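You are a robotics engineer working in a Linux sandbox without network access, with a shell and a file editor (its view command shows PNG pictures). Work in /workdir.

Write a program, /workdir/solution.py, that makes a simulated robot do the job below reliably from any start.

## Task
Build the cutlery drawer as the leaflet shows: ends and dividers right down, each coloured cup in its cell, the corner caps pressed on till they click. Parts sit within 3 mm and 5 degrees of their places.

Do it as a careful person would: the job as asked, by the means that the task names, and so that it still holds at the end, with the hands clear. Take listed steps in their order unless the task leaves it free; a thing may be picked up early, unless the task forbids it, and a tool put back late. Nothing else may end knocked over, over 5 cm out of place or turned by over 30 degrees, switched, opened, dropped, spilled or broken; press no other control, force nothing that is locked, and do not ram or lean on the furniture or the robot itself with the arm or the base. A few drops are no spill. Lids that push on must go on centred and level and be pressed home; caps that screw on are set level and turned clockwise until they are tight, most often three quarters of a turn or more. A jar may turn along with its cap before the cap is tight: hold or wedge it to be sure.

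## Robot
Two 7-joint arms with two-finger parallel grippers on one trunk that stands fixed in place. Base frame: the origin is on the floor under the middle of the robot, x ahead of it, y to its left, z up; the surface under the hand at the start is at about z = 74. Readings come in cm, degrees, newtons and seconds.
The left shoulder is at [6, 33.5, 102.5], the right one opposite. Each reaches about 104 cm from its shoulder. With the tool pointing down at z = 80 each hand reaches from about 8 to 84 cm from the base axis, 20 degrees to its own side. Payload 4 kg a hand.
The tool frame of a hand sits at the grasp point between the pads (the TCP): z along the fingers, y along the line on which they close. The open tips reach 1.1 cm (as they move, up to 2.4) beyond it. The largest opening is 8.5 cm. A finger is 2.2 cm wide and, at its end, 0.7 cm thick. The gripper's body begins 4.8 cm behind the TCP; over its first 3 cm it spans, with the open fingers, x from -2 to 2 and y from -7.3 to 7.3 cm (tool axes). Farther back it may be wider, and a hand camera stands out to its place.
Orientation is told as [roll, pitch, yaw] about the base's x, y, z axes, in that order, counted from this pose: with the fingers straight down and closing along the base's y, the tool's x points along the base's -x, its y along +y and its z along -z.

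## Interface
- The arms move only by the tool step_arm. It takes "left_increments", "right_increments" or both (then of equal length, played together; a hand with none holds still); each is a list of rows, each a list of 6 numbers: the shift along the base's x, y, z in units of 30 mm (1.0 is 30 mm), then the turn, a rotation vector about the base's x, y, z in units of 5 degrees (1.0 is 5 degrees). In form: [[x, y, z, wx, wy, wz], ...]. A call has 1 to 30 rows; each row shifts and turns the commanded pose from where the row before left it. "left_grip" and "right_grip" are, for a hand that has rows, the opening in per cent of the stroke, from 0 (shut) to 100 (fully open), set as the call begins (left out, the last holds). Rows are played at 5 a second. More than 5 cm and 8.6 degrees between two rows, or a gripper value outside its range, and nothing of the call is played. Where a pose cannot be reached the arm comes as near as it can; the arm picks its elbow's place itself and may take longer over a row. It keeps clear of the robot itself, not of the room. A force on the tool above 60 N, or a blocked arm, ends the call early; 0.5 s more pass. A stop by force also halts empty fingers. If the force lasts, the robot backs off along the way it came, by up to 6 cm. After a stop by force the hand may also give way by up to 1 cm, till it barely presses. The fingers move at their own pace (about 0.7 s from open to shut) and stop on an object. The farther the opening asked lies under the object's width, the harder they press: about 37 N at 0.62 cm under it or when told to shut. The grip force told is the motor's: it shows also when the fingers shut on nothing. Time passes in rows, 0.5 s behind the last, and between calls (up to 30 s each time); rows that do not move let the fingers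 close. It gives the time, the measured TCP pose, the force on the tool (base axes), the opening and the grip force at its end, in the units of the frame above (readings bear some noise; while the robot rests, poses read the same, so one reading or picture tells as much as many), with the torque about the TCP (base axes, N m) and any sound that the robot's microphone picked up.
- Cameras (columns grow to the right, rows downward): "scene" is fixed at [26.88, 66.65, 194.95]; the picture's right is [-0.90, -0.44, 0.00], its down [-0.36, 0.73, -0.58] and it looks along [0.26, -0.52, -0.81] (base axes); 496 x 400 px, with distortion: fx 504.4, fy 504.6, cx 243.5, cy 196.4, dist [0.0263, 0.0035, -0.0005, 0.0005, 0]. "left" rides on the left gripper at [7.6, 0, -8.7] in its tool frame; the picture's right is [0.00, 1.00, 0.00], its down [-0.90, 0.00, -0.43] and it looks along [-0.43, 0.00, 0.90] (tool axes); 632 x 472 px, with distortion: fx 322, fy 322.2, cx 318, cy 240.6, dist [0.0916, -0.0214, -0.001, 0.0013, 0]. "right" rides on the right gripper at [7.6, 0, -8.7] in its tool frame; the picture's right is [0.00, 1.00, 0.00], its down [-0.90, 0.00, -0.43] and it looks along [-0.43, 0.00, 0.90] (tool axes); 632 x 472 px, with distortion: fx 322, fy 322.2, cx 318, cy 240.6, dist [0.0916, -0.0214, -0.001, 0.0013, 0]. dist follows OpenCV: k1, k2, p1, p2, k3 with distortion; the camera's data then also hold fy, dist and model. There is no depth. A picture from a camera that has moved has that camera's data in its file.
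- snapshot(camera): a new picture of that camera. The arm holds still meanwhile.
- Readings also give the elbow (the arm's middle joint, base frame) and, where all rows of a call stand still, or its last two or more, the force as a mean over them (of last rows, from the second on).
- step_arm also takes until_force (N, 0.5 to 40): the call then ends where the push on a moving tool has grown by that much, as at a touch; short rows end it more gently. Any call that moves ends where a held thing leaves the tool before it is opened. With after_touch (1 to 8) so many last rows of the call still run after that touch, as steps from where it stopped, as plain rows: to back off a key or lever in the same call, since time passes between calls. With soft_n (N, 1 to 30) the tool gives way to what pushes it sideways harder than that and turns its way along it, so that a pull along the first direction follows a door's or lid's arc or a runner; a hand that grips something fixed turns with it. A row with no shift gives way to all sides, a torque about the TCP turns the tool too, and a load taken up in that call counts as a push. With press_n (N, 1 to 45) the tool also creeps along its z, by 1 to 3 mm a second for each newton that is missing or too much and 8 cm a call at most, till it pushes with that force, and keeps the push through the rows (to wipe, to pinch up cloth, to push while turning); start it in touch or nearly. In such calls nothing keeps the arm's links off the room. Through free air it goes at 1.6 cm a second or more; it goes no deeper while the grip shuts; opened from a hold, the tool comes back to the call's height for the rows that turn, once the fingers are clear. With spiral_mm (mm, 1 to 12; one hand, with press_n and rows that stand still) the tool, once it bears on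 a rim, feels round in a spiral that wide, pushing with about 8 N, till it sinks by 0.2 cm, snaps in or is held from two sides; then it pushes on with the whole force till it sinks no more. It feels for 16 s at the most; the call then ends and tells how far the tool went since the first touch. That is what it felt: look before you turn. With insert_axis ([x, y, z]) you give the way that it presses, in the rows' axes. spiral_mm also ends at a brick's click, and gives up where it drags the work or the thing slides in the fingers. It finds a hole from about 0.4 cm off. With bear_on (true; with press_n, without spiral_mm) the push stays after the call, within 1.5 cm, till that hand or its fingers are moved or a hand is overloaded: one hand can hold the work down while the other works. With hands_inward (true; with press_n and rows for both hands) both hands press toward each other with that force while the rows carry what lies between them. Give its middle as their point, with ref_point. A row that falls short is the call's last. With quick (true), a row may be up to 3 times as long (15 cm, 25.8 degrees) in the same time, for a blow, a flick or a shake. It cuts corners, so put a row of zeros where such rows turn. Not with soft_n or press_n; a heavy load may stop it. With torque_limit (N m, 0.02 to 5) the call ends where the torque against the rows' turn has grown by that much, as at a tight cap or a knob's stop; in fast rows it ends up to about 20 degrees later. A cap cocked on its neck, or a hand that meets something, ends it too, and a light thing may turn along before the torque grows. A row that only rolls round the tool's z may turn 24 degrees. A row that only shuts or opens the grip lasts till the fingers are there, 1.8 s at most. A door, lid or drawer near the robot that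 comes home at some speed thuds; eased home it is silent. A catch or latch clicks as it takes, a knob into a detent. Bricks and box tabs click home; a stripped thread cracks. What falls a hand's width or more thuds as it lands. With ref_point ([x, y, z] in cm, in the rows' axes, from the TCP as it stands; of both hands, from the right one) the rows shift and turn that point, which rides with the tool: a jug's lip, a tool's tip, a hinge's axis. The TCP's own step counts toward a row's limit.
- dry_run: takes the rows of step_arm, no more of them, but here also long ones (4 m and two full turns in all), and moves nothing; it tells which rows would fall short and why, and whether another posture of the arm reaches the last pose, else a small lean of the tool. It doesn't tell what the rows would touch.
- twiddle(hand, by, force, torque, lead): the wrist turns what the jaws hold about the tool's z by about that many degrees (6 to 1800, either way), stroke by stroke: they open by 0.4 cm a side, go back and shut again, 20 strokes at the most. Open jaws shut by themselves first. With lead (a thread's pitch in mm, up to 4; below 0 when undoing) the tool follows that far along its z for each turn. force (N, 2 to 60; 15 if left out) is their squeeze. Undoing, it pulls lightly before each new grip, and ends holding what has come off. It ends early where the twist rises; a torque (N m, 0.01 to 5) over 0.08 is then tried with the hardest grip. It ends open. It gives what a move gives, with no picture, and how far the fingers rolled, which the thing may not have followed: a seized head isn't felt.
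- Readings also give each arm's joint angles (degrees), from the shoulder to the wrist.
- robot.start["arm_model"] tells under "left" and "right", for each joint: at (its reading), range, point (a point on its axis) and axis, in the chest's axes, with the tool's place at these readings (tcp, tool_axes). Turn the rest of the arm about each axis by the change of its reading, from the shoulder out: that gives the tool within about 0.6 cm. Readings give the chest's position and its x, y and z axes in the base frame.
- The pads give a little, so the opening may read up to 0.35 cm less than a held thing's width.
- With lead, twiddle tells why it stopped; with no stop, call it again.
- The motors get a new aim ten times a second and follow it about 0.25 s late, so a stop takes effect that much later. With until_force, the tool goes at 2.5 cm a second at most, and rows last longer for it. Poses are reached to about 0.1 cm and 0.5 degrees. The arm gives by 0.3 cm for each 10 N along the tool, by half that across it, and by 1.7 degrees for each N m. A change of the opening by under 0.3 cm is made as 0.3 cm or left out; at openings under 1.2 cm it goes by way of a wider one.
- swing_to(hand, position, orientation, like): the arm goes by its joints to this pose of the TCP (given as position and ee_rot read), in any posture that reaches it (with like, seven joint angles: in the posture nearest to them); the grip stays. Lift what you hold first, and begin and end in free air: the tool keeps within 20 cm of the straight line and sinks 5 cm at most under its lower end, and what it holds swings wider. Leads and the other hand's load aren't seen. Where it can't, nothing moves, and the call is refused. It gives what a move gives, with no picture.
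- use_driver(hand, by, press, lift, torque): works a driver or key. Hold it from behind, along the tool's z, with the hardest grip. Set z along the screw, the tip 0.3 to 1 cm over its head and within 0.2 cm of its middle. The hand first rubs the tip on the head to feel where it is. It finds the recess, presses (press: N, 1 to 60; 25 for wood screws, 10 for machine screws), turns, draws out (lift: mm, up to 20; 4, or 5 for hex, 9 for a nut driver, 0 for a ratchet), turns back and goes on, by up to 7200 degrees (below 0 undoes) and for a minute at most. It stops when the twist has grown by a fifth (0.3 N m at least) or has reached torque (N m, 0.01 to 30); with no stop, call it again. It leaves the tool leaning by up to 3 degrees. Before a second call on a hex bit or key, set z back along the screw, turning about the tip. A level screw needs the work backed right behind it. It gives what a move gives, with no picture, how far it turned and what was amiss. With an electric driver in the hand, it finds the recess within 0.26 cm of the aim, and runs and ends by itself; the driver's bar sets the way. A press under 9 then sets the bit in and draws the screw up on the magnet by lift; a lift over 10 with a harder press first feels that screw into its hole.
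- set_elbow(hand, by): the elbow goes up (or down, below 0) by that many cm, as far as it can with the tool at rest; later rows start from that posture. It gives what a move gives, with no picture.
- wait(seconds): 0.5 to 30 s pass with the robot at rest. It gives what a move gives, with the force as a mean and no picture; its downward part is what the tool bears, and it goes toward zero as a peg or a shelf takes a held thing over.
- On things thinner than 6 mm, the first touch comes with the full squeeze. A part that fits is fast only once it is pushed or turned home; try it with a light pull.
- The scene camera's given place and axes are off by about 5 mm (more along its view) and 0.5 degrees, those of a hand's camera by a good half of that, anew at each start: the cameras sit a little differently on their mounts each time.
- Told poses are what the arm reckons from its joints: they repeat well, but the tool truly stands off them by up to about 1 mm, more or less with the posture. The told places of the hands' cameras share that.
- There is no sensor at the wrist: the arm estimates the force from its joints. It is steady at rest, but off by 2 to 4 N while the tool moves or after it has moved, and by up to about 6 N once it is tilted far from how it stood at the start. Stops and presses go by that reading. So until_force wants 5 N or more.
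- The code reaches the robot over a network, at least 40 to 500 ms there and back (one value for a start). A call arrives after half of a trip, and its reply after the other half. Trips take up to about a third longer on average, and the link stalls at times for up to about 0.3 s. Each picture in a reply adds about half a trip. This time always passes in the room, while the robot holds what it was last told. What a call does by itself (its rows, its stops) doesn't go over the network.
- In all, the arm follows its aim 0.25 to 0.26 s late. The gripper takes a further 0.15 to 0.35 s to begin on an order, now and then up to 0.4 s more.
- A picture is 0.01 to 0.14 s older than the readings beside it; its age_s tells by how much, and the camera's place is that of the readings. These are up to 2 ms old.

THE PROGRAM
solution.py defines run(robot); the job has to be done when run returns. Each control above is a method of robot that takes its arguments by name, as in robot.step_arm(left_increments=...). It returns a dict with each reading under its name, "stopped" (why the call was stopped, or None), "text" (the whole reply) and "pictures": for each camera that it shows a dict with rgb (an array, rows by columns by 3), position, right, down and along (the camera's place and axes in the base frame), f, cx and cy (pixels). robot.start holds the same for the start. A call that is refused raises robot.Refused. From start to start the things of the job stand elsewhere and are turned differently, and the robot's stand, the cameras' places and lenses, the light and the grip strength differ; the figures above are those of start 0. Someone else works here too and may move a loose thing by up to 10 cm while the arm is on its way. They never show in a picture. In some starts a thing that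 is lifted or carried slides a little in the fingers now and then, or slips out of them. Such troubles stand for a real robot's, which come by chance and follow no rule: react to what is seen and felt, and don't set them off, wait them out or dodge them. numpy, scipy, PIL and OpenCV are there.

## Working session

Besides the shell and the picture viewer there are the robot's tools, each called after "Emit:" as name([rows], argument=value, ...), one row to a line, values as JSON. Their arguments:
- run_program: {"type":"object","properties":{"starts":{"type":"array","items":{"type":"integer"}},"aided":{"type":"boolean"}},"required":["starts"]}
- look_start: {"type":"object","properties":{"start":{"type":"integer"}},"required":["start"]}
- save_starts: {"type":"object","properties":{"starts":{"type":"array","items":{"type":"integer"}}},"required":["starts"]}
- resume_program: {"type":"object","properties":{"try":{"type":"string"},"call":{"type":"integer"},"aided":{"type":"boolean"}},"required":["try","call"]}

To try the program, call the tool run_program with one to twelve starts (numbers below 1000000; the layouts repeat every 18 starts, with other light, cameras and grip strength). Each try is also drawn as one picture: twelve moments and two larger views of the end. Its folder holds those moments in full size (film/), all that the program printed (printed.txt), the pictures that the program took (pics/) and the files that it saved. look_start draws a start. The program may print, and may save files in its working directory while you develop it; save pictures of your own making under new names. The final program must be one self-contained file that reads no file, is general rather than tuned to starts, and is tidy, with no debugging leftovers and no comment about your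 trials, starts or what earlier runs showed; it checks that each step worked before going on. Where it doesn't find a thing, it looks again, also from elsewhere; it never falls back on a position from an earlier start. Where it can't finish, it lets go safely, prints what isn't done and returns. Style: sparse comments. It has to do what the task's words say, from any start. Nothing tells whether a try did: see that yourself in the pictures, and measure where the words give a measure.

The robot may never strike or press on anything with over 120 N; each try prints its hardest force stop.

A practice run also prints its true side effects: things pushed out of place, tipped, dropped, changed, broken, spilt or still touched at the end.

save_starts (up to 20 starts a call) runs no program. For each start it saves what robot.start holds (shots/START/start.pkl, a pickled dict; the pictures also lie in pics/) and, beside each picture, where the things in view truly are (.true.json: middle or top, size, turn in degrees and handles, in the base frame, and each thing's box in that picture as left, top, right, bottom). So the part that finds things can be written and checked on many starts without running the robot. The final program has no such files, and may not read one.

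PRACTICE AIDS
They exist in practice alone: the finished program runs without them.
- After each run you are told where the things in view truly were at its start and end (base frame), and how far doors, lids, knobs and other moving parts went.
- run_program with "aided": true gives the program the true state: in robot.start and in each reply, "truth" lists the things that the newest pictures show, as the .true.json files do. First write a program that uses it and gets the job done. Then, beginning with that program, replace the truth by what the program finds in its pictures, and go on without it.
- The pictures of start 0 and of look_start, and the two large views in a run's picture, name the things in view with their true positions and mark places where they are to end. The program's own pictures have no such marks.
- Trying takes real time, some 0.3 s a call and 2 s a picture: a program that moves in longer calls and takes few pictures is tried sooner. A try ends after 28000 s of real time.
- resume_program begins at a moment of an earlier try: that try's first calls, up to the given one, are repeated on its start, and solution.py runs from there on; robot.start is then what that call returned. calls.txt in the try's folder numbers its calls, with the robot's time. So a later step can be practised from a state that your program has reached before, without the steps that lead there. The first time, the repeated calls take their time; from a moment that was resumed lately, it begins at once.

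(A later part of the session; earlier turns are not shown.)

View /workdir/pics/z.png

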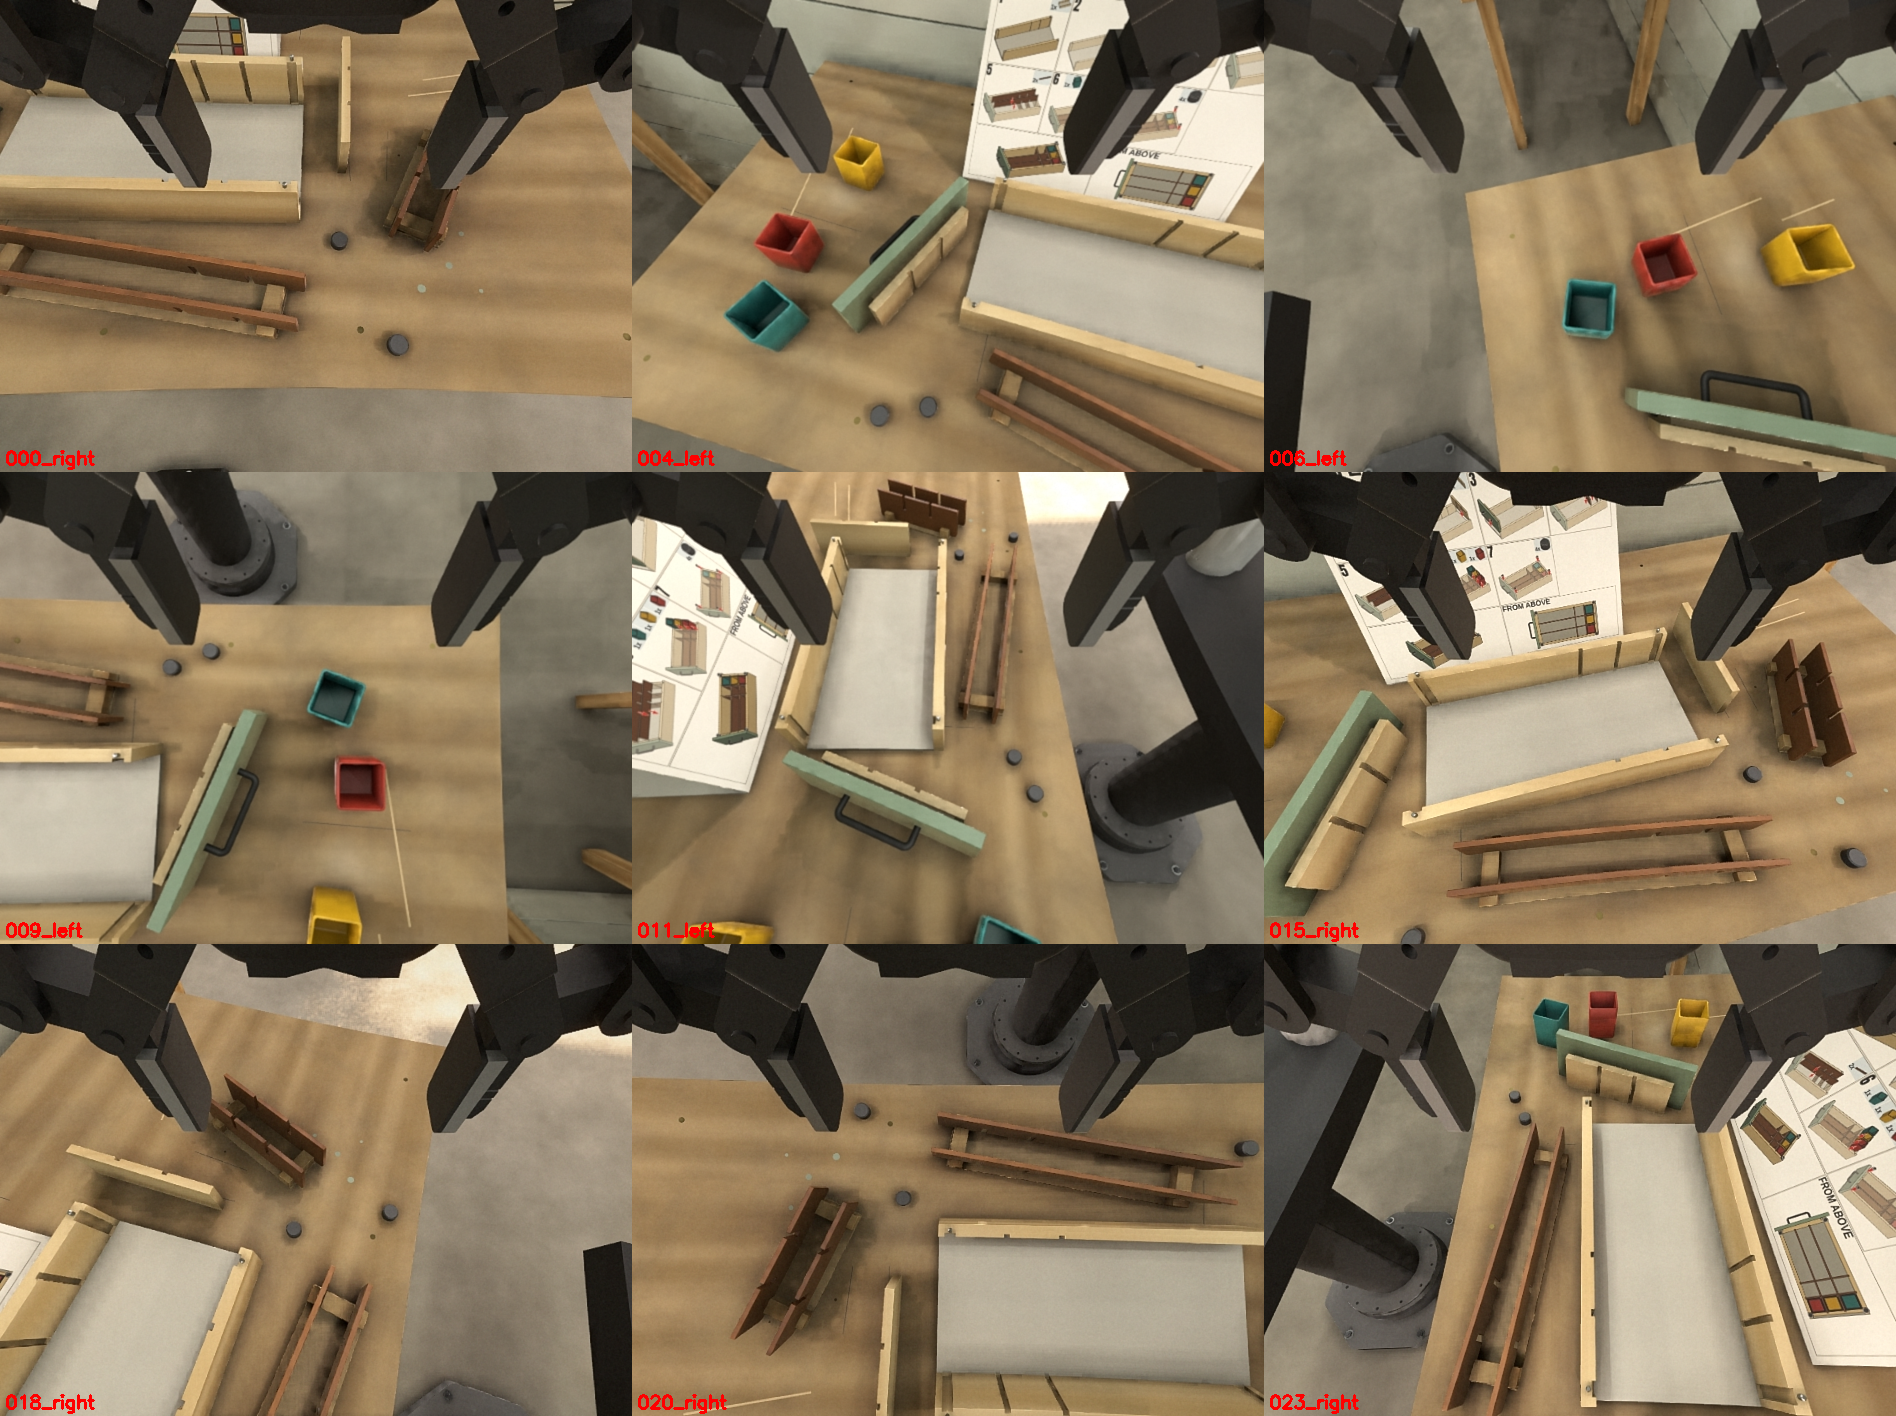

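Emit:
run_program(starts=[19,20,22,23,24,25,26,27], aided=true)

```text
start 19: the program ran to its end; ended at 44 s after 19 calls; force stops 0; side effects: none; picture: runs/019_start19/film.png
truly, at the start (base frame, cm): drawer shell middle [65.5, -2.0, 78.1], turned -85.0 degrees; drawer back middle [63.0, -25.5, 77.3], turned -90.0 degrees; cutlery drawer front middle [65.1, 29.1, 78.6], turned -104.0 degrees; cross divider middle [66.8, -33.2, 77.2], turned -27.0 degrees; long divider middle [42.1, 8.0, 77.2], turned -98.0 degrees; cross divider middle [64.8, -37.2, 77.2], turned -27.0 degrees; long divider middle [46.6, 7.3, 77.2], turned -98.0 degrees; drawer cup middle [62.9, 45.5, 77.3], turned 87.0 degrees; drawer cup middle [76.6, 41.2, 77.3], turned -85.0 degrees; drawer cup middle [49.1, 45.8, 77.3], turned 88.0 degrees; corner cap middle [55.3, 43.0, 74.6], turned -141.0 degrees; corner cap middle [42.8, 30.6, 74.6], turned -2.0 degrees; corner cap middle [40.9, -18.5, 74.6], turned -166.0 degrees; corner cap middle [45.7, -30.5, 74.6], turned -28.0 degrees; long stand middle [44.3, 7.6, 75.0], turned -98.0 degrees
truly, at the end (base frame, cm): drawer shell middle [65.5, -2.0, 78.1], turned -85.0 degrees; drawer back middle [63.0, -25.5, 77.3], turned -90.0 degrees; cutlery drawer front middle [65.1, 29.1, 78.6], turned -104.0 degrees; cross divider middle [66.8, -33.2, 77.2], turned -27.0 degrees; long divider middle [42.1, 8.0, 77.2], turned -98.0 degrees; cross divider middle [64.8, -37.2, 77.2], turned -27.0 degrees; long divider middle [46.6, 7.3, 77.2], turned -98.0 degrees; drawer cup middle [62.9, 45.5, 77.3], turned 87.0 degrees; drawer cup middle [76.6, 41.2, 77.3], turned -85.0 degrees; drawer cup middle [49.1, 45.8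, 77.3], turned 88.0 degrees; corner cap middle [55.3, 43.0, 74.6], turned -141.0 degrees; corner cap middle [42.8, 30.6, 74.6], turned -2.0 degrees; corner cap middle [40.9, -18.5, 74.6], turned -166.0 degrees; corner cap middle [45.7, -30.5, 74.6], turned -28.0 degrees

start 20: the program ran to its end; ended at 41 s after 19 calls; force stops 0; side effects: none; picture: runs/019_start20/film.png
truly, at the start (base frame, cm): drawer shell middle [60.2, -8.2, 78.1], turned -106.0 degrees; drawer back middle [65.4, -35.1, 77.3], turned -81.0 degrees; cutlery drawer front middle [53.8, 21.1, 78.6], turned -82.0 degrees; cross divider middle [62.2, -45.1, 77.2], turned 8.0 degrees; long divider middle [34.9, -12.0, 77.2], turned -91.0 degrees; cross divider middle [62.8, -49.5, 77.2], turned 8.0 degrees; long divider middle [39.4, -12.1, 77.2], turned -91.0 degrees; drawer cup middle [54.8, 37.7, 77.3], turned -61.0 degrees; drawer cup middle [80.6, 21.3, 77.3], turned 152.0 degrees; drawer cup middle [39.3, 36.7, 77.3], turned 90.0 degrees; corner cap middle [37.3, 20.9, 74.6], turned 54.0 degrees; corner cap middle [35.5, 12.2, 74.6], turned -118.0 degrees; corner cap middle [50.2, -40.2, 74.6], turned -77.0 degrees; corner cap middle [38.8, -51.3, 74.6], turned -78.0 degrees; long stand middle [37.2, -12.0, 75.0], turned -91.0 degrees; short stand middle [62.5, -47.3, 75.0], turned 8.0 degrees
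truly, at the end (base frame, cm): drawer shell middle [60.2, -8.2, 78.1], turned -106.0 degrees; drawer back middle [65.4, -35.1, 77.3], turned -81.0 degrees; cutlery drawer front middle [53.8, 21.1, 78.6], turned -82.0 degrees; cross divider middle [62.2, -45.1, 77.2], turned 8.0 degrees; long divider middle [34.9, -12.0, 77.2], turned -91.0 degrees; cross divider middle [62.8, -49.5, 77.2], turned 8.0 degrees; long divider middle [39.4, -12.1, 77.2], turned -91.0 degrees; drawer cup middle [54.8, 37.7, 77.3], turned -61.0 degrees; drawer cup middle [80.6, 21.3, 77.3], turned 152.0 degrees; drawer cup middle [39.3, 36.7, 77.3], turned 90.0 degrees; corner cap middle [37.3, 20.9, 74.6], turned 54.0 degrees; corner cap middle [35.5, 12.2, 74.6], turned -118.0 degrees; corner cap middle [50.2, -40.2, 74.6], turned -77.0 degrees; corner cap middle [38.8, -51.3, 74.6], turned -78.0 degrees

start 22: the program ran to its end; ended at 47 s after 20 calls; force stops 0; side effects: none; picture: runs/019_start22/film.png
truly, at the start (base frame, cm): drawer shell middle [61.2, -15.0, 78.1], turned 79.0 degrees; drawer back middle [61.8, -42.8, 77.3], turned -92.0 degrees; cutlery drawer front middle [60.1, 14.1, 78.6], turned -97.0 degrees; cross divider middle [57.7, -50.6, 77.2], turned 14.0 degrees; long divider middle [35.3, -17.5, 77.2], turned -91.0 degrees; cross divider middle [58.8, -55.0, 77.2], turned 14.0 degrees; long divider middle [39.8, -17.6, 77.2], turned -91.0 degrees; drawer cup middle [55.6, 26.6, 77.3], turned -21.0 degrees; drawer cup middle [74.6, 29.9, 77.3], turned -129.0 degrees; drawer cup middle [41.8, 21.8, 77.3], turned -101.0 degrees; corner cap middle [39.6, 13.8, 74.6], turned -29.0 degrees; corner cap middle [33.4, 4.0, 74.6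], turned 59.0 degrees; corner cap middle [45.4, -40.6, 74.6], turned -69.0 degrees; corner cap middle [36.8, -42.2, 74.6], turned 135.0 degrees; short stand middle [58.2, -52.8, 75.0], turned 14.0 degrees; long stand middle [37.5, -17.5, 75.0], turned -91.0 degrees
truly, at the end (base frame, cm): drawer shell middle [61.2, -15.0, 78.1], turned 79.0 degrees; drawer back middle [61.8, -42.8, 77.3], turned -92.0 degrees; cutlery drawer front middle [60.1, 14.1, 78.6], turned -97.0 degrees; cross divider middle [57.7, -50.6, 77.2], turned 14.0 degrees; long divider middle [35.3, -17.5, 77.2], turned -91.0 degrees; cross divider middle [58.8, -55.0, 77.2], turned 14.0 degrees; long divider middle [39.8, -17.6, 77.2], turned -91.0 degrees; drawer cup middle [55.6, 26.6, 77.3], turned -21.0 degrees; drawer cup middle [74.6, 29.9, 77.3], turned -129.0 degrees; drawer cup middle [41.8, 21.8, 77.3], turned -101.0 degrees; corner cap middle [39.6, 13.8, 74.6], turned -29.0 degrees; corner cap middle [33.4, 4.0, 74.6], turned 59.0 degrees; corner cap middle [45.4, -40.6, 74.6], turned -69.0 degrees; corner cap middle [36.8, -42.2, 74.6], turned 135.0 degrees; short stand middle [58.2, -52.8, 75.0], turned 14.0 degrees

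start 23: the program ran to its end; ended at 43 s after 20 calls; force stops 0; side effects: none; picture: runs/019_start23/film.png
truly, at the start (base frame, cm): drawer shell middle [51.9, -4.3, 78.1], turned 87.0 degrees; drawer back middle [53.8, -28.4, 77.3], turned -93.0 degrees; cutlery drawer front middle [62.7, 25.9, 78.6], turned -89.0 degrees; cross divider middle [60.1, -35.7, 77.2], turned 11.0 degrees; long divider middle [30.5, -10.7, 77.2], turned -87.0 degrees; cross divider middle [61.0, -40.1, 77.2], turned 11.0 degrees; long divider middle [35.0, -10.4, 77.2], turned -87.0 degrees; drawer cup middle [43.5, 27.4, 77.3], turned -83.0 degrees; drawer cup middle [71.0, 39.4, 77.3], turned 180.0 degrees; drawer cup middle [41.9, 37.3, 77.3], turned -159.0 degrees; corner cap middle [31.4, 31.3, 74.6], turned -89.0 degrees; corner cap middle [31.2, 19.3, 74.6], turned -110.0 degrees; corner cap middle [38.8, -40.1, 74.6], turned 100.0 degrees; corner cap middle [43.6, -54.8, 74.6], turned -60.0 degrees; short stand middle [60.5, -37.9, 75.0], turned 11.0 degrees; long stand middle [32.7, -10.6, 75.0], turned -87.0 degrees
truly, at the end (base frame, cm): drawer shell middle [51.9, -4.3, 78.1], turned 87.0 degrees; drawer back middle [53.8, -28.4, 77.3], turned -93.0 degrees; cutlery drawer front middle [62.7, 25.9, 78.6], turned -89.0 degrees; cross divider middle [60.1, -35.7, 77.2], turned 11.0 degrees; long divider middle [30.5, -10.7, 77.2], turned -87.0 degrees; cross divider middle [61.0, -40.1, 77.2], turned 11.0 degrees; long divider middle [35.0, -10.4, 77.2], turned -87.0 degrees; drawer cup middle [43.5, 27.4, 77.3], turned -83.0 degrees; drawer cup middle [41.9, 37.3, 77.3], turned -159.0 degrees; corner cap middle [31.4, 31.3, 74.6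], turned -89.0 degrees; corner cap middle [31.2, 19.3, 74.6], turned -110.0 degrees; corner cap middle [38.8, -40.1, 74.6], turned 100.0 degrees; corner cap middle [43.6, -54.8, 74.6], turned -60.0 degrees

start 24: the program ran to its end; ended at 47 s after 19 calls; force stops 0; side effects: none; picture: runs/019_start24/film.png
truly, at the start (base frame, cm): drawer shell middle [68.0, 4.1, 78.1], turned -90.0 degrees; drawer back middle [69.0, -23.0, 77.3], turned -78.0 degrees; cutlery drawer front middle [74.5, 30.8, 78.6], turned 88.0 degrees; cross divider middle [60.9, -33.5, 77.2], turned -5.0 degrees; long divider middle [47.7, -7.3, 77.2], turned -91.0 degrees; cross divider middle [60.5, -37.9, 77.2], turned -5.0 degrees; long divider middle [52.2, -7.4, 77.2], turned -91.0 degrees; drawer cup middle [64.0, 40.5, 77.3], turned 156.0 degrees; drawer cup middle [80.9, 41.3, 77.3], turned -137.0 degrees; drawer cup middle [51.7, 38.8, 77.3], turned -169.0 degrees; corner cap middle [45.3, 33.3, 74.6], turned -23.0 degrees; corner cap middle [57.6, 31.2, 74.6], turned 51.0 degrees; corner cap middle [43.3, -27.5, 74.6], turned 171.0 degrees; corner cap middle [46.9, -32.8, 74.6], turned 178.0 degrees; long stand middle [49.9, -7.4, 75.0], turned -91.0 degrees; short stand middle [60.7, -35.7, 75.0], turned -5.0 degrees
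truly, at the end (base frame, cm): drawer shell middle [68.0, 4.1, 78.1], turned -90.0 degrees; drawer back middle [69.0, -23.0, 77.3], turned -78.0 degrees; cutlery drawer front middle [74.5, 30.8, 78.6], turned 88.0 degrees; cross divider middle [60.9, -33.5, 77.2], turned -5.0 degrees; long divider middle [47.7, -7.3, 77.2], turned -91.0 degrees; cross divider middle [60.5, -37.9, 77.2], turned -5.0 degrees; long divider middle [52.2, -7.4, 77.2], turned -91.0 degrees; drawer cup middle [64.0, 40.5, 77.3], turned 156.0 degrees; drawer cup middle [80.9, 41.3, 77.3], turned -137.0 degrees; corner cap middle [45.3, 33.3, 74.6], turned -23.0 degrees; corner cap middle [57.6, 31.2, 74.6], turned 51.0 degrees; corner cap middle [43.3, -27.5, 74.6], turned 171.0 degrees; corner cap middle [46.9, -32.8, 74.6], turned 178.0 degrees

start 25: the program ran to its end; ended at 38 s after 19 calls; force stops 0; side effects: none; picture: runs/019_start25/film.png
truly, at the start (base frame, cm): drawer shell middle [57.3, -0.1, 78.1], turned -103.0 degrees; drawer back middle [63.7, -27.2, 77.3], turned -101.0 degrees; cutlery drawer front middle [46.9, 33.9, 78.6], turned -90.0 degrees; cross divider middle [64.3, -33.9, 77.2], turned 8.0 degrees; long divider middle [33.8, -7.2, 77.2], turned -86.0 degrees; cross divider middle [65.0, -38.4, 77.2], turned 8.0 degrees; long divider middle [38.3, -6.9, 77.2], turned -86.0 degrees; drawer cup middle [55.5, 43.1, 77.3], turned -102.0 degrees; drawer cup middle [77.9, 39.3, 77.3], turned -10.0 degrees; drawer cup middle [36.0, 47.9, 77.3], turned 94.0 degrees; corner cap middle [30.0, 20.8, 74.6], turned 134.0 degrees; corner cap middle [43.5, 26.2, 74.6], turned -106.0 degrees; corner cap middle [28.0, -18.9, 74.6], turned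 -137.0 degrees; corner cap middle [36.6, -31.6, 74.6], turned 127.0 degrees; short stand middle [64.7, -36.2, 75.0], turned 8.0 degrees; long stand middle [36.0, -7.1, 75.0], turned -86.0 degrees
truly, at the end (base frame, cm): drawer shell middle [57.3, -0.1, 78.1], turned -103.0 degrees; drawer back middle [63.7, -27.2, 77.3], turned -101.0 degrees; cutlery drawer front middle [46.9, 33.9, 78.6], turned -90.0 degrees; cross divider middle [64.3, -33.9, 77.2], turned 8.0 degrees; long divider middle [33.8, -7.2, 77.2], turned -86.0 degrees; cross divider middle [65.0, -38.4, 77.2], turned 8.0 degrees; long divider middle [38.3, -6.9, 77.2], turned -86.0 degrees; drawer cup middle [55.5, 43.1, 77.3], turned -102.0 degrees; drawer cup middle [77.9, 39.3, 77.3], turned -10.0 degrees; drawer cup middle [36.0, 47.9, 77.3], turned 94.0 degrees; corner cap middle [30.0, 20.8, 74.6], turned 134.0 degrees; corner cap middle [43.5, 26.2, 74.6], turned -106.0 degrees; corner cap middle [28.0, -18.9, 74.6], turned -137.0 degrees; corner cap middle [36.6, -31.6, 74.6], turned 127.0 degrees

start 26: the program ran to its end; ended at 51 s after 20 calls; force stops 0; side effects: none; picture: runs/019_start26/film.png
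truly, at the start (base frame, cm): drawer shell middle [57.1, -8.0, 78.1], turned -92.0 degrees; drawer back middle [54.9, -33.4, 77.3], turned -92.0 degrees; cutlery drawer front middle [56.1, 21.1, 78.6], turned -104.0 degrees; cross divider middle [58.4, -38.5, 77.2], turned -8.0 degrees; long divider middle [33.3, -5.5, 77.2], turned -92.0 degrees; cross divider middle [57.8, -42.9, 77.2], turned -8.0 degrees; long divider middle [37.8, -5.7, 77.2], turned -92.0 degrees; drawer cup middle [50.2, 44.7, 77.3], turned 117.0 degrees; drawer cup middle [61.6, 33.1, 77.3], turned -82.0 degrees; drawer cup middle [40.6, 33.9, 77.3], turned -116.0 degrees; corner cap middle [40.4, 23.7, 74.6], turned -152.0 degrees; corner cap middle [30.2, 19.7, 74.6], turned 170.0 degrees; corner cap middle [34.1, -34.6, 74.6], turned 43.0 degrees; corner cap middle [41.6, -43.6, 74.6], turned -22.0 degrees; long stand middle [35.6, -5.6, 75.0], turned -92.0 degrees; short stand middle [58.1, -40.7, 75.0], turned -8.0 degrees
truly, at the end (base frame, cm): drawer shell middle [57.1, -8.0, 78.1], turned -92.0 degrees; drawer back middle [54.9, -33.4, 77.3], turned -92.0 degrees; cutlery drawer front middle [56.1, 21.1, 78.6], turned -104.0 degrees; cross divider middle [58.4, -38.5, 77.2], turned -8.0 degrees; long divider middle [33.3, -5.5, 77.2], turned -92.0 degrees; cross divider middle [57.8, -42.9, 77.2], turned -8.0 degrees; long divider middle [37.8, -5.7, 77.2], turned -92.0 degrees; drawer cup middle [50.2, 44.7, 77.3], turned 117.0 degrees; drawer cup middle [61.6, 33.1, 77.3], turned -82.0 degrees; drawer cup middle [40.6, 33.9, 77.3], turned -116.0 degrees; corner cap middle [40.4, 23.7, 74.6], turned -152.0 degrees; corner cap middle [30.2, 19.7, 74.6], turned 170.0 degrees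; corner cap middle [34.1, -34.6, 74.6], turned 43.0 degrees; corner cap middle [41.6, -43.6, 74.6], turned -22.0 degrees

start 27: the program ran to its end; ended at 40 s after 19 calls; force stops 0; side effects: none; picture: runs/019_start27/film.png
truly, at the start (base frame, cm): drawer shell middle [71.9, -1.2, 78.1], turned 100.0 degrees; drawer back middle [72.0, -30.6, 77.3], turned -72.0 degrees; cutlery drawer front middle [63.7, 26.1, 78.6], turned -88.0 degrees; cross divider middle [70.8, -41.1, 77.2], turned -6.0 degrees; long divider middle [49.0, -4.8, 77.2], turned -87.0 degrees; cross divider middle [70.4, -45.6, 77.2], turned -6.0 degrees; long divider middle [53.5, -4.5, 77.2], turned -87.0 degrees; drawer cup middle [81.6, 33.1, 77.3], turned 85.0 degrees; drawer cup middle [68.7, 46.3, 77.3], turned 116.0 degrees; drawer cup middle [59.4, 38.8, 77.3], turned 131.0 degrees; corner cap middle [49.1, 36.2, 74.6], turned 80.0 degrees; corner cap middle [53.2, 17.0, 74.6], turned 74.0 degrees; corner cap middle [54.9, -38.6, 74.6], turned -105.0 degrees; corner cap middle [46.8, -39.8, 74.6], turned 24.0 degrees; long stand middle [51.2, -4.6, 75.0], turned -87.0 degrees; short stand middle [70.6, -43.4, 75.0], turned -6.0 degrees
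truly, at the end (base frame, cm): drawer shell middle [71.9, -1.2, 78.1], turned 100.0 degrees; drawer back middle [72.0, -30.6, 77.3], turned -72.0 degrees; cutlery drawer front middle [63.7, 26.1, 78.6], turned -88.0 degrees; cross divider middle [70.8, -41.1, 77.2], turned -6.0 degrees; long divider middle [49.0, -4.8, 77.2], turned -87.0 degrees; cross divider middle [70.4, -45.6, 77.2], turned -6.0 degrees; long divider middle [53.5, -4.5, 77.2], turned -87.0 degrees; drawer cup middle [81.6, 33.1, 77.3], turned 85.0 degrees; drawer cup middle [68.7, 46.3, 77.3], turned 116.0 degrees; drawer cup middle [59.4, 38.8, 77.3], turned 131.0 degrees; corner cap middle [53.2, 17.0, 74.6], turned 74.0 degrees; corner cap middle [54.9, -38.6, 74.6], turned -105.0 degrees; corner cap middle [46.8, -39.8, 74.6], turned 24.0 degrees
```

Emit:
run_program(starts=[28,29,30,31,32,33,34,35], aided=true)

```text
start 28: the program ran to its end; ended at 39 s after 19 calls; force stops 0; side effects: none; picture: runs/020_start28/film.png
truly, at the start (base frame, cm): drawer shell middle [67.7, -1.8, 78.1], turned 85.0 degrees; drawer back middle [70.1, -32.0, 77.3], turned -98.0 degrees; cutlery drawer front middle [73.0, 26.5, 78.6], turned 83.0 degrees; cross divider middle [65.3, -39.8, 77.2], turned 3.0 degrees; long divider middle [45.6, -5.3, 77.2], turned -94.0 degrees; cross divider middle [65.6, -44.3, 77.2], turned 3.0 degrees; long divider middle [50.1, -5.5, 77.2], turned -94.0 degrees; drawer cup middle [72.2, 36.2, 77.3], turned -76.0 degrees; drawer cup middle [79.5, 49.1, 77.3], turned 6.0 degrees; drawer cup middle [53.8, 37.5, 77.3], turned -92.0 degrees; corner cap middle [46.8, 16.1, 74.6], turned 4.0 degrees; corner cap middle [49.8, 20.4, 74.6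], turned 16.0 degrees; corner cap middle [53.5, -29.5, 74.6], turned 146.0 degrees; corner cap middle [46.9, -26.9, 74.6], turned 55.0 degrees; long stand middle [47.9, -5.4, 75.0], turned -94.0 degrees; short stand middle [65.4, -42.1, 75.0], turned 3.0 degrees
truly, at the end (base frame, cm): drawer shell middle [67.7, -1.8, 78.1], turned 85.0 degrees; drawer back middle [70.1, -32.0, 77.3], turned -98.0 degrees; cutlery drawer front middle [73.0, 26.5, 78.6], turned 83.0 degrees; cross divider middle [65.3, -39.8, 77.2], turned 3.0 degrees; long divider middle [45.6, -5.3, 77.2], turned -94.0 degrees; cross divider middle [65.6, -44.3, 77.2], turned 3.0 degrees; long divider middle [50.1, -5.5, 77.2], turned -94.0 degrees; drawer cup middle [72.2, 36.2, 77.3], turned -76.0 degrees; drawer cup middle [79.5, 49.1, 77.3], turned 6.0 degrees; drawer cup middle [53.8, 37.5, 77.3], turned -92.0 degrees; corner cap middle [46.8, 16.1, 74.6], turned 4.0 degrees; corner cap middle [49.8, 20.4, 74.6], turned 16.0 degrees; corner cap middle [53.5, -29.5, 74.6], turned 146.0 degrees; corner cap middle [46.9, -26.9, 74.6], turned 55.0 degrees

start 29: the program ran to its end; ended at 43 s after 19 calls; force stops 0; side effects: none; picture: runs/020_start29/film.png
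truly, at the start (base frame, cm): drawer shell middle [76.8, -1.5, 78.1], turned -100.0 degrees; drawer back middle [77.1, -27.5, 77.3], turned -92.0 degrees; cutlery drawer front middle [75.2, 30.3, 78.6], turned -89.0 degrees; cross divider middle [70.1, -35.3, 77.2], turned -27.0 degrees; long divider middle [50.7, -1.4, 77.2], turned -95.0 degrees; cross divider middle [68.0, -39.3, 77.2], turned -27.0 degrees; long divider middle [55.1, -1.8, 77.2], turned -95.0 degrees; drawer cup middle [69.1, 46.1, 77.3], turned -72.0 degrees; drawer cup middle [79.9, 41.3, 77.3], turned -104.0 degrees; drawer cup middle [57.0, 39.3, 77.3], turned 37.0 degrees; corner cap middle [50.8, 27.4, 74.6], turned -22.0 degrees; corner cap middle [56.9, 28.0, 74.6], turned 153.0 degrees; corner cap middle [53.8, -24.0, 74.6], turned -8.0 degrees; corner cap middle [54.4, -42.3, 74.6], turned 85.0 degrees; long stand middle [52.9, -1.6, 75.0], turned -95.0 degrees
truly, at the end (base frame, cm): drawer shell middle [76.8, -1.5, 78.1], turned -100.0 degrees; drawer back middle [77.1, -27.5, 77.3], turned -92.0 degrees; cutlery drawer front middle [75.2, 30.3, 78.6], turned -89.0 degrees; cross divider middle [70.1, -35.3, 77.2], turned -27.0 degrees; long divider middle [50.7, -1.4, 77.2], turned -95.0 degrees; cross divider middle [68.0, -39.3, 77.2], turned -27.0 degrees; long divider middle [55.1, -1.8, 77.2], turned -95.0 degrees; drawer cup middle [69.1, 46.1, 77.3], turned -72.0 degrees; drawer cup middle [79.9, 41.3, 77.3], turned -104.0 degrees; drawer cup middle [57.0, 39.3, 77.3], turned 37.0 degrees; corner cap middle [50.8, 27.4, 74.6], turned -22.0 degrees; corner cap middle [56.9, 28.0, 74.6], turned 153.0 degrees; corner cap middle [53.8, -24.0, 74.6], turned -8.0 degrees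; corner cap middle [54.4, -42.3, 74.6], turned 85.0 degrees

start 30: the program ran to its end; ended at 38 s after 19 calls; force stops 0; side effects: none; picture: runs/020_start30/film.png
truly, at the start (base frame, cm): drawer shell middle [67.8, -5.6, 78.1], turned -79.0 degrees; drawer back middle [67.6, -31.0, 77.3], turned -90.0 degrees; cutlery drawer front middle [59.8, 27.5, 78.6], turned -85.0 degrees; cross divider middle [73.5, -38.5, 77.2], turned 19.0 degrees; long divider middle [45.3, 0.8, 77.2], turned -91.0 degrees; cross divider middle [74.9, -42.8, 77.2], turned 19.0 degrees; long divider middle [49.8, 0.7, 77.2], turned -91.0 degrees; drawer cup middle [61.0, 36.5, 77.3], turned -90.0 degrees; drawer cup middle [74.1, 45.4, 77.3], turned -157.0 degrees; drawer cup middle [46.8, 38.8, 77.3], turned 170.0 degrees; corner cap middle [41.4, 24.7, 74.6], turned 52.0 degrees; corner cap middle [40.4, 18.6, 74.6], turned -134.0 degrees; corner cap middle [54.4, -34.6, 74.6], turned 11.0 degrees; corner cap middle [58.7, -37.8, 74.6], turned 13.0 degrees; long stand middle [47.6, 0.8, 75.0], turned -91.0 degrees; short stand middle [74.2, -40.7, 75.0], turned 19.0 degrees
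truly, at the end (base frame, cm): drawer shell middle [67.8, -5.6, 78.1], turned -79.0 degrees; drawer back middle [67.6, -31.0, 77.3], turned -90.0 degrees; cutlery drawer front middle [59.8, 27.5, 78.6], turned -85.0 degrees; cross divider middle [73.5, -38.5, 77.2], turned 19.0 degrees; long divider middle [45.3, 0.8, 77.2], turned -91.0 degrees; cross divider middle [74.9, -42.8, 77.2], turned 19.0 degrees; long divider middle [49.8, 0.7, 77.2], turned -91.0 degrees; drawer cup middle [61.0, 36.5, 77.3], turned -90.0 degrees; drawer cup middle [74.1, 45.4, 77.3], turned -157.0 degrees; drawer cup middle [46.8, 38.8, 77.3], turned 170.0 degrees; corner cap middle [41.4, 24.7, 74.6], turned 52.0 degrees; corner cap middle [40.4, 18.6, 74.6], turned -134.0 degrees; corner cap middle [54.4, -34.6, 74.6], turned 11.0 degrees; corner cap middle [58.7, -37.8, 74.6], turned 13.0 degrees

start 31: the program ran to its end; ended at 47 s after 19 calls; force stops 0; side effects: none; picture: runs/020_start31/film.png
truly, at the start (base frame, cm): drawer shell middle [65.6, -7.5, 78.1], turned -93.0 degrees; drawer back middle [69.0, -31.3, 77.3], turned -88.0 degrees; cutlery drawer front middle [69.4, 19.0, 78.6], turned -93.0 degrees; cross divider middle [65.7, -40.7, 77.2], turned 27.0 degrees; long divider middle [40.6, -2.6, 77.2], turned -87.0 degrees; cross divider middle [67.8, -44.7, 77.2], turned 27.0 degrees; long divider middle [45.1, -2.4, 77.2], turned -87.0 degrees; drawer cup middle [59.9, 47.9, 77.3], turned -48.0 degrees; drawer cup middle [68.5, 37.7, 77.3], turned -27.0 degrees; drawer cup middle [52.4, 34.1, 77.3], turned 4.0 degrees; corner cap middle [51.9, 25.1, 74.6], turned 141.0 degrees; corner cap middle [43.0, 26.8, 74.6], turned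 140.0 degrees; corner cap middle [42.4, -29.0, 74.6], turned -134.0 degrees; corner cap middle [55.6, -32.7, 74.6], turned 179.0 degrees; long stand middle [42.9, -2.5, 75.0], turned -87.0 degrees; short stand middle [66.8, -42.7, 75.0], turned 27.0 degrees
truly, at the end (base frame, cm): drawer shell middle [65.6, -7.5, 78.1], turned -93.0 degrees; drawer back middle [69.0, -31.3, 77.3], turned -88.0 degrees; cutlery drawer front middle [69.4, 19.0, 78.6], turned -93.0 degrees; cross divider middle [65.7, -40.7, 77.2], turned 27.0 degrees; long divider middle [40.6, -2.6, 77.2], turned -87.0 degrees; cross divider middle [67.8, -44.7, 77.2], turned 27.0 degrees; long divider middle [45.1, -2.4, 77.2], turned -87.0 degrees; drawer cup middle [59.9, 47.9, 77.3], turned -48.0 degrees; drawer cup middle [68.5, 37.7, 77.3], turned -27.0 degrees; drawer cup middle [52.4, 34.1, 77.3], turned 4.0 degrees; corner cap middle [51.9, 25.1, 74.6], turned 141.0 degrees; corner cap middle [43.0, 26.8, 74.6], turned 140.0 degrees; corner cap middle [42.4, -29.0, 74.6], turned -134.0 degrees; corner cap middle [55.6, -32.7, 74.6], turned 179.0 degrees

start 32: the program ran to its end; ended at 42 s after 19 calls; force stops 0; side effects: none; picture: runs/020_start32/film.png
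truly, at the start (base frame, cm): drawer shell middle [68.2, 0.1, 78.1], turned 97.0 degrees; drawer back middle [72.3, -29.2, 77.3], turned -101.0 degrees; cutlery drawer front middle [76.0, 29.8, 78.6], turned -87.0 degrees; cross divider middle [59.7, -40.1, 77.2], turned -19.0 degrees; long divider middle [43.1, -10.2, 77.2], turned -80.0 degrees; cross divider middle [58.3, -44.3, 77.2], turned -19.0 degrees; long divider middle [47.5, -9.4, 77.2], turned -80.0 degrees; drawer cup middle [57.0, 31.6, 77.3], turned -46.0 degrees; drawer cup middle [71.6, 47.4, 77.3], turned -134.0 degrees; drawer cup middle [52.1, 42.9, 77.3], turned 97.0 degrees; corner cap middle [47.7, 27.4, 74.6], turned -77.0 degrees; corner cap middle [43.8, 22.4, 74.6], turned -153.0 degrees; corner cap middle [58.7, -24.7, 74.6], turned 144.0 degrees; corner cap middle [52.6, -31.5, 74.6], turned -67.0 degrees; long stand middle [45.3, -9.8, 75.0], turned -80.0 degrees
truly, at the end (base frame, cm): drawer shell middle [68.2, 0.1, 78.1], turned 97.0 degrees; drawer back middle [72.3, -29.2, 77.3], turned -101.0 degrees; cutlery drawer front middle [76.0, 29.8, 78.6], turned -87.0 degrees; cross divider middle [59.7, -40.1, 77.2], turned -19.0 degrees; long divider middle [43.1, -10.2, 77.2], turned -80.0 degrees; cross divider middle [58.3, -44.3, 77.2], turned -19.0 degrees; long divider middle [47.5, -9.4, 77.2], turned -80.0 degrees; drawer cup middle [57.0, 31.6, 77.3], turned -46.0 degrees; drawer cup middle [71.6, 47.4, 77.3], turned -134.0 degrees; corner cap middle [47.7, 27.4, 74.6], turned -77.0 degrees; corner cap middle [43.8, 22.4, 74.6], turned -153.0 degrees; corner cap middle [58.7, -24.7, 74.6], turned 144.0 degrees; corner cap middle [52.6, -31.5, 74.6], turned -67.0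 degrees

start 33: the program ran to its end; ended at 38 s after 19 calls; force stops 0; side effects: none; picture: runs/020_start33/film.png
truly, at the start (base frame, cm): drawer shell middle [73.2, -4.6, 78.1], turned -94.0 degrees; drawer back middle [75.7, -31.3, 77.3], turned -91.0 degrees; cutlery drawer front middle [75.9, 22.0, 78.6], turned 92.0 degrees; cross divider middle [66.8, -39.7, 77.2], turned -15.0 degrees; long divider middle [49.3, -6.2, 77.2], turned -91.0 degrees; cross divider middle [65.6, -44.1, 77.2], turned -15.0 degrees; long divider middle [53.8, -6.3, 77.2], turned -91.0 degrees; drawer cup middle [72.4, 40.9, 77.3], turned 38.0 degrees; drawer cup middle [89.9, 35.3, 77.3], turned 154.0 degrees; drawer cup middle [55.5, 46.1, 77.3], turned -122.0 degrees; corner cap middle [51.5, 39.1, 74.6], turned -158.0 degrees; corner cap middle [55.5, 29.3, 74.6], turned 65.0 degrees; corner cap middle [52.2, -27.7, 74.6], turned 44.0 degrees; corner cap middle [58.8, -29.7, 74.6], turned 108.0 degrees; long stand middle [51.5, -6.2, 75.0], turned -91.0 degrees; short stand middle [66.2, -41.9, 75.0], turned -15.0 degrees
truly, at the end (base frame, cm): drawer shell middle [73.2, -4.6, 78.1], turned -94.0 degrees; drawer back middle [75.7, -31.3, 77.3], turned -91.0 degrees; cutlery drawer front middle [75.9, 22.0, 78.6], turned 92.0 degrees; cross divider middle [66.8, -39.7, 77.2], turned -15.0 degrees; long divider middle [49.3, -6.2, 77.2], turned -91.0 degrees; cross divider middle [65.6, -44.1, 77.2], turned -15.0 degrees; long divider middle [53.8, -6.3, 77.2], turned -91.0 degrees; drawer cup middle [72.4, 40.9, 77.3], turned 38.0 degrees; drawer cup middle [89.9, 35.3, 77.3], turned 154.0 degrees; drawer cup middle [55.5, 46.1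, 77.3], turned -122.0 degrees; corner cap middle [55.5, 29.3, 74.6], turned 65.0 degrees; corner cap middle [52.2, -27.7, 74.6], turned 44.0 degrees; corner cap middle [58.8, -29.7, 74.6], turned 108.0 degrees

start 34: the program ran to its end; ended at 39 s after 19 calls; force stops 0; side effects: none; picture: runs/020_start34/film.png
truly, at the start (base frame, cm): drawer shell middle [67.2, -7.3, 78.1], turned -86.0 degrees; drawer back middle [62.1, -31.7, 77.3], turned -92.0 degrees; cutlery drawer front middle [64.2, 20.2, 78.6], turned -96.0 degrees; cross divider middle [61.5, -37.9, 77.2], turned -8.0 degrees; long divider middle [43.9, -9.3, 77.2], turned -85.0 degrees; cross divider middle [60.9, -42.4, 77.2], turned -8.0 degrees; long divider middle [48.4, -8.9, 77.2], turned -85.0 degrees; drawer cup middle [49.9, 32.9, 77.3], turned 64.0 degrees; drawer cup middle [78.9, 36.4, 77.3], turned 31.0 degrees; drawer cup middle [46.5, 46.1, 77.3], turned 120.0 degrees; corner cap middle [40.3, 27.0, 74.6], turned 161.0 degrees; corner cap middle [44.0, 17.1, 74.6], turned -145.0 degrees; corner cap middle [39.1, -32.9, 74.6], turned -172.0 degrees; corner cap middle [45.8, -40.1, 74.6], turned -77.0 degrees; long stand middle [46.2, -9.1, 75.0], turned -85.0 degrees; short stand middle [61.2, -40.1, 75.0], turned -8.0 degrees
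truly, at the end (base frame, cm): drawer shell middle [67.2, -7.3, 78.1], turned -86.0 degrees; drawer back middle [62.1, -31.7, 77.3], turned -92.0 degrees; cutlery drawer front middle [64.2, 20.2, 78.6], turned -96.0 degrees; cross divider middle [61.5, -37.9, 77.2], turned -8.0 degrees; long divider middle [43.9, -9.3, 77.2], turned -85.0 degrees; cross divider middle [60.9, -42.4, 77.2], turned -8.0 degrees; long divider middle [48.4, -8.9, 77.2], turned -85.0 degrees; drawer cup middle [49.9, 32.9, 77.3], turned 64.0 degrees; drawer cup middle [78.9, 36.4, 77.3], turned 31.0 degrees; drawer cup middle [46.5, 46.1, 77.3], turned 120.0 degrees; corner cap middle [40.3, 27.0, 74.6], turned 161.0 degrees; corner cap middle [44.0, 17.1, 74.6], turned -145.0 degrees; corner cap middle [39.1, -32.9, 74.6], turned -172.0 degrees; corner cap middle [45.8, -40.1, 74.6], turned -77.0 degrees

start 35: the program ran to its end; ended at 45 s after 20 calls; force stops 0; side effects: none; picture: runs/020_start35/film.png
truly, at the start (base frame, cm): drawer shell middle [67.8, -16.2, 78.1], turned -89.0 degrees; drawer back middle [65.3, -40.8, 77.3], turned -88.0 degrees; cutlery drawer front middle [68.1, 13.3, 78.6], turned 103.0 degrees; cross divider middle [67.0, -51.3, 77.2], turned 34.0 degrees; long divider middle [43.9, -17.5, 77.2], turned -76.0 degrees; cross divider middle [69.5, -55.0, 77.2], turned 34.0 degrees; long divider middle [48.2, -16.5, 77.2], turned -76.0 degrees; drawer cup middle [62.0, 26.3, 77.3], turned -93.0 degrees; drawer cup middle [85.8, 19.8, 77.3], turned -95.0 degrees; drawer cup middle [46.1, 26.5, 77.3], turned 70.0 degrees; corner cap middle [51.8, 8.8, 74.6], turned 17.0 degrees; corner cap middle [40.1, 12.3, 74.6], turned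 -133.0 degrees; corner cap middle [54.3, -44.7, 74.6], turned 9.0 degrees; corner cap middle [47.4, -61.0, 74.6], turned 126.0 degrees; long stand middle [46.1, -17.0, 75.0], turned -76.0 degrees; short stand middle [68.2, -53.2, 75.0], turned 34.0 degrees
truly, at the end (base frame, cm): drawer shell middle [67.8, -16.2, 78.1], turned -89.0 degrees; drawer back middle [65.3, -40.8, 77.3], turned -88.0 degrees; cutlery drawer front middle [68.1, 13.3, 78.6], turned 103.0 degrees; cross divider middle [67.0, -51.3, 77.2], turned 34.0 degrees; long divider middle [43.9, -17.5, 77.2], turned -76.0 degrees; cross divider middle [69.5, -55.0, 77.2], turned 34.0 degrees; long divider middle [48.2, -16.5, 77.2], turned -76.0 degrees; drawer cup middle [62.0, 26.3, 77.3], turned -93.0 degrees; drawer cup middle [85.8, 19.8, 77.3], turned -95.0 degrees; drawer cup middle [46.1, 26.5, 77.3], turned 70.0 degrees; corner cap middle [51.8, 8.8, 74.6], turned 17.0 degrees; corner cap middle [40.1, 12.3, 74.6], turned -133.0 degrees; corner cap middle [54.3, -44.7, 74.6], turned 9.0 degrees; corner cap middle [47.4, -61.0, 74.6], turned 126.0 degrees
```

```bash
ls /workdir/runs | tail -20 | tr '\n' ' '
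```

```text
015_start8 016_start8 018_start0 018_start3 019_start19 019_start20 019_start22 019_start23 019_start24 019_start25 019_start26 019_start27 020_start28 020_start29 020_start30 020_start31 020_start32 020_start33 020_start34 020_start35 
```

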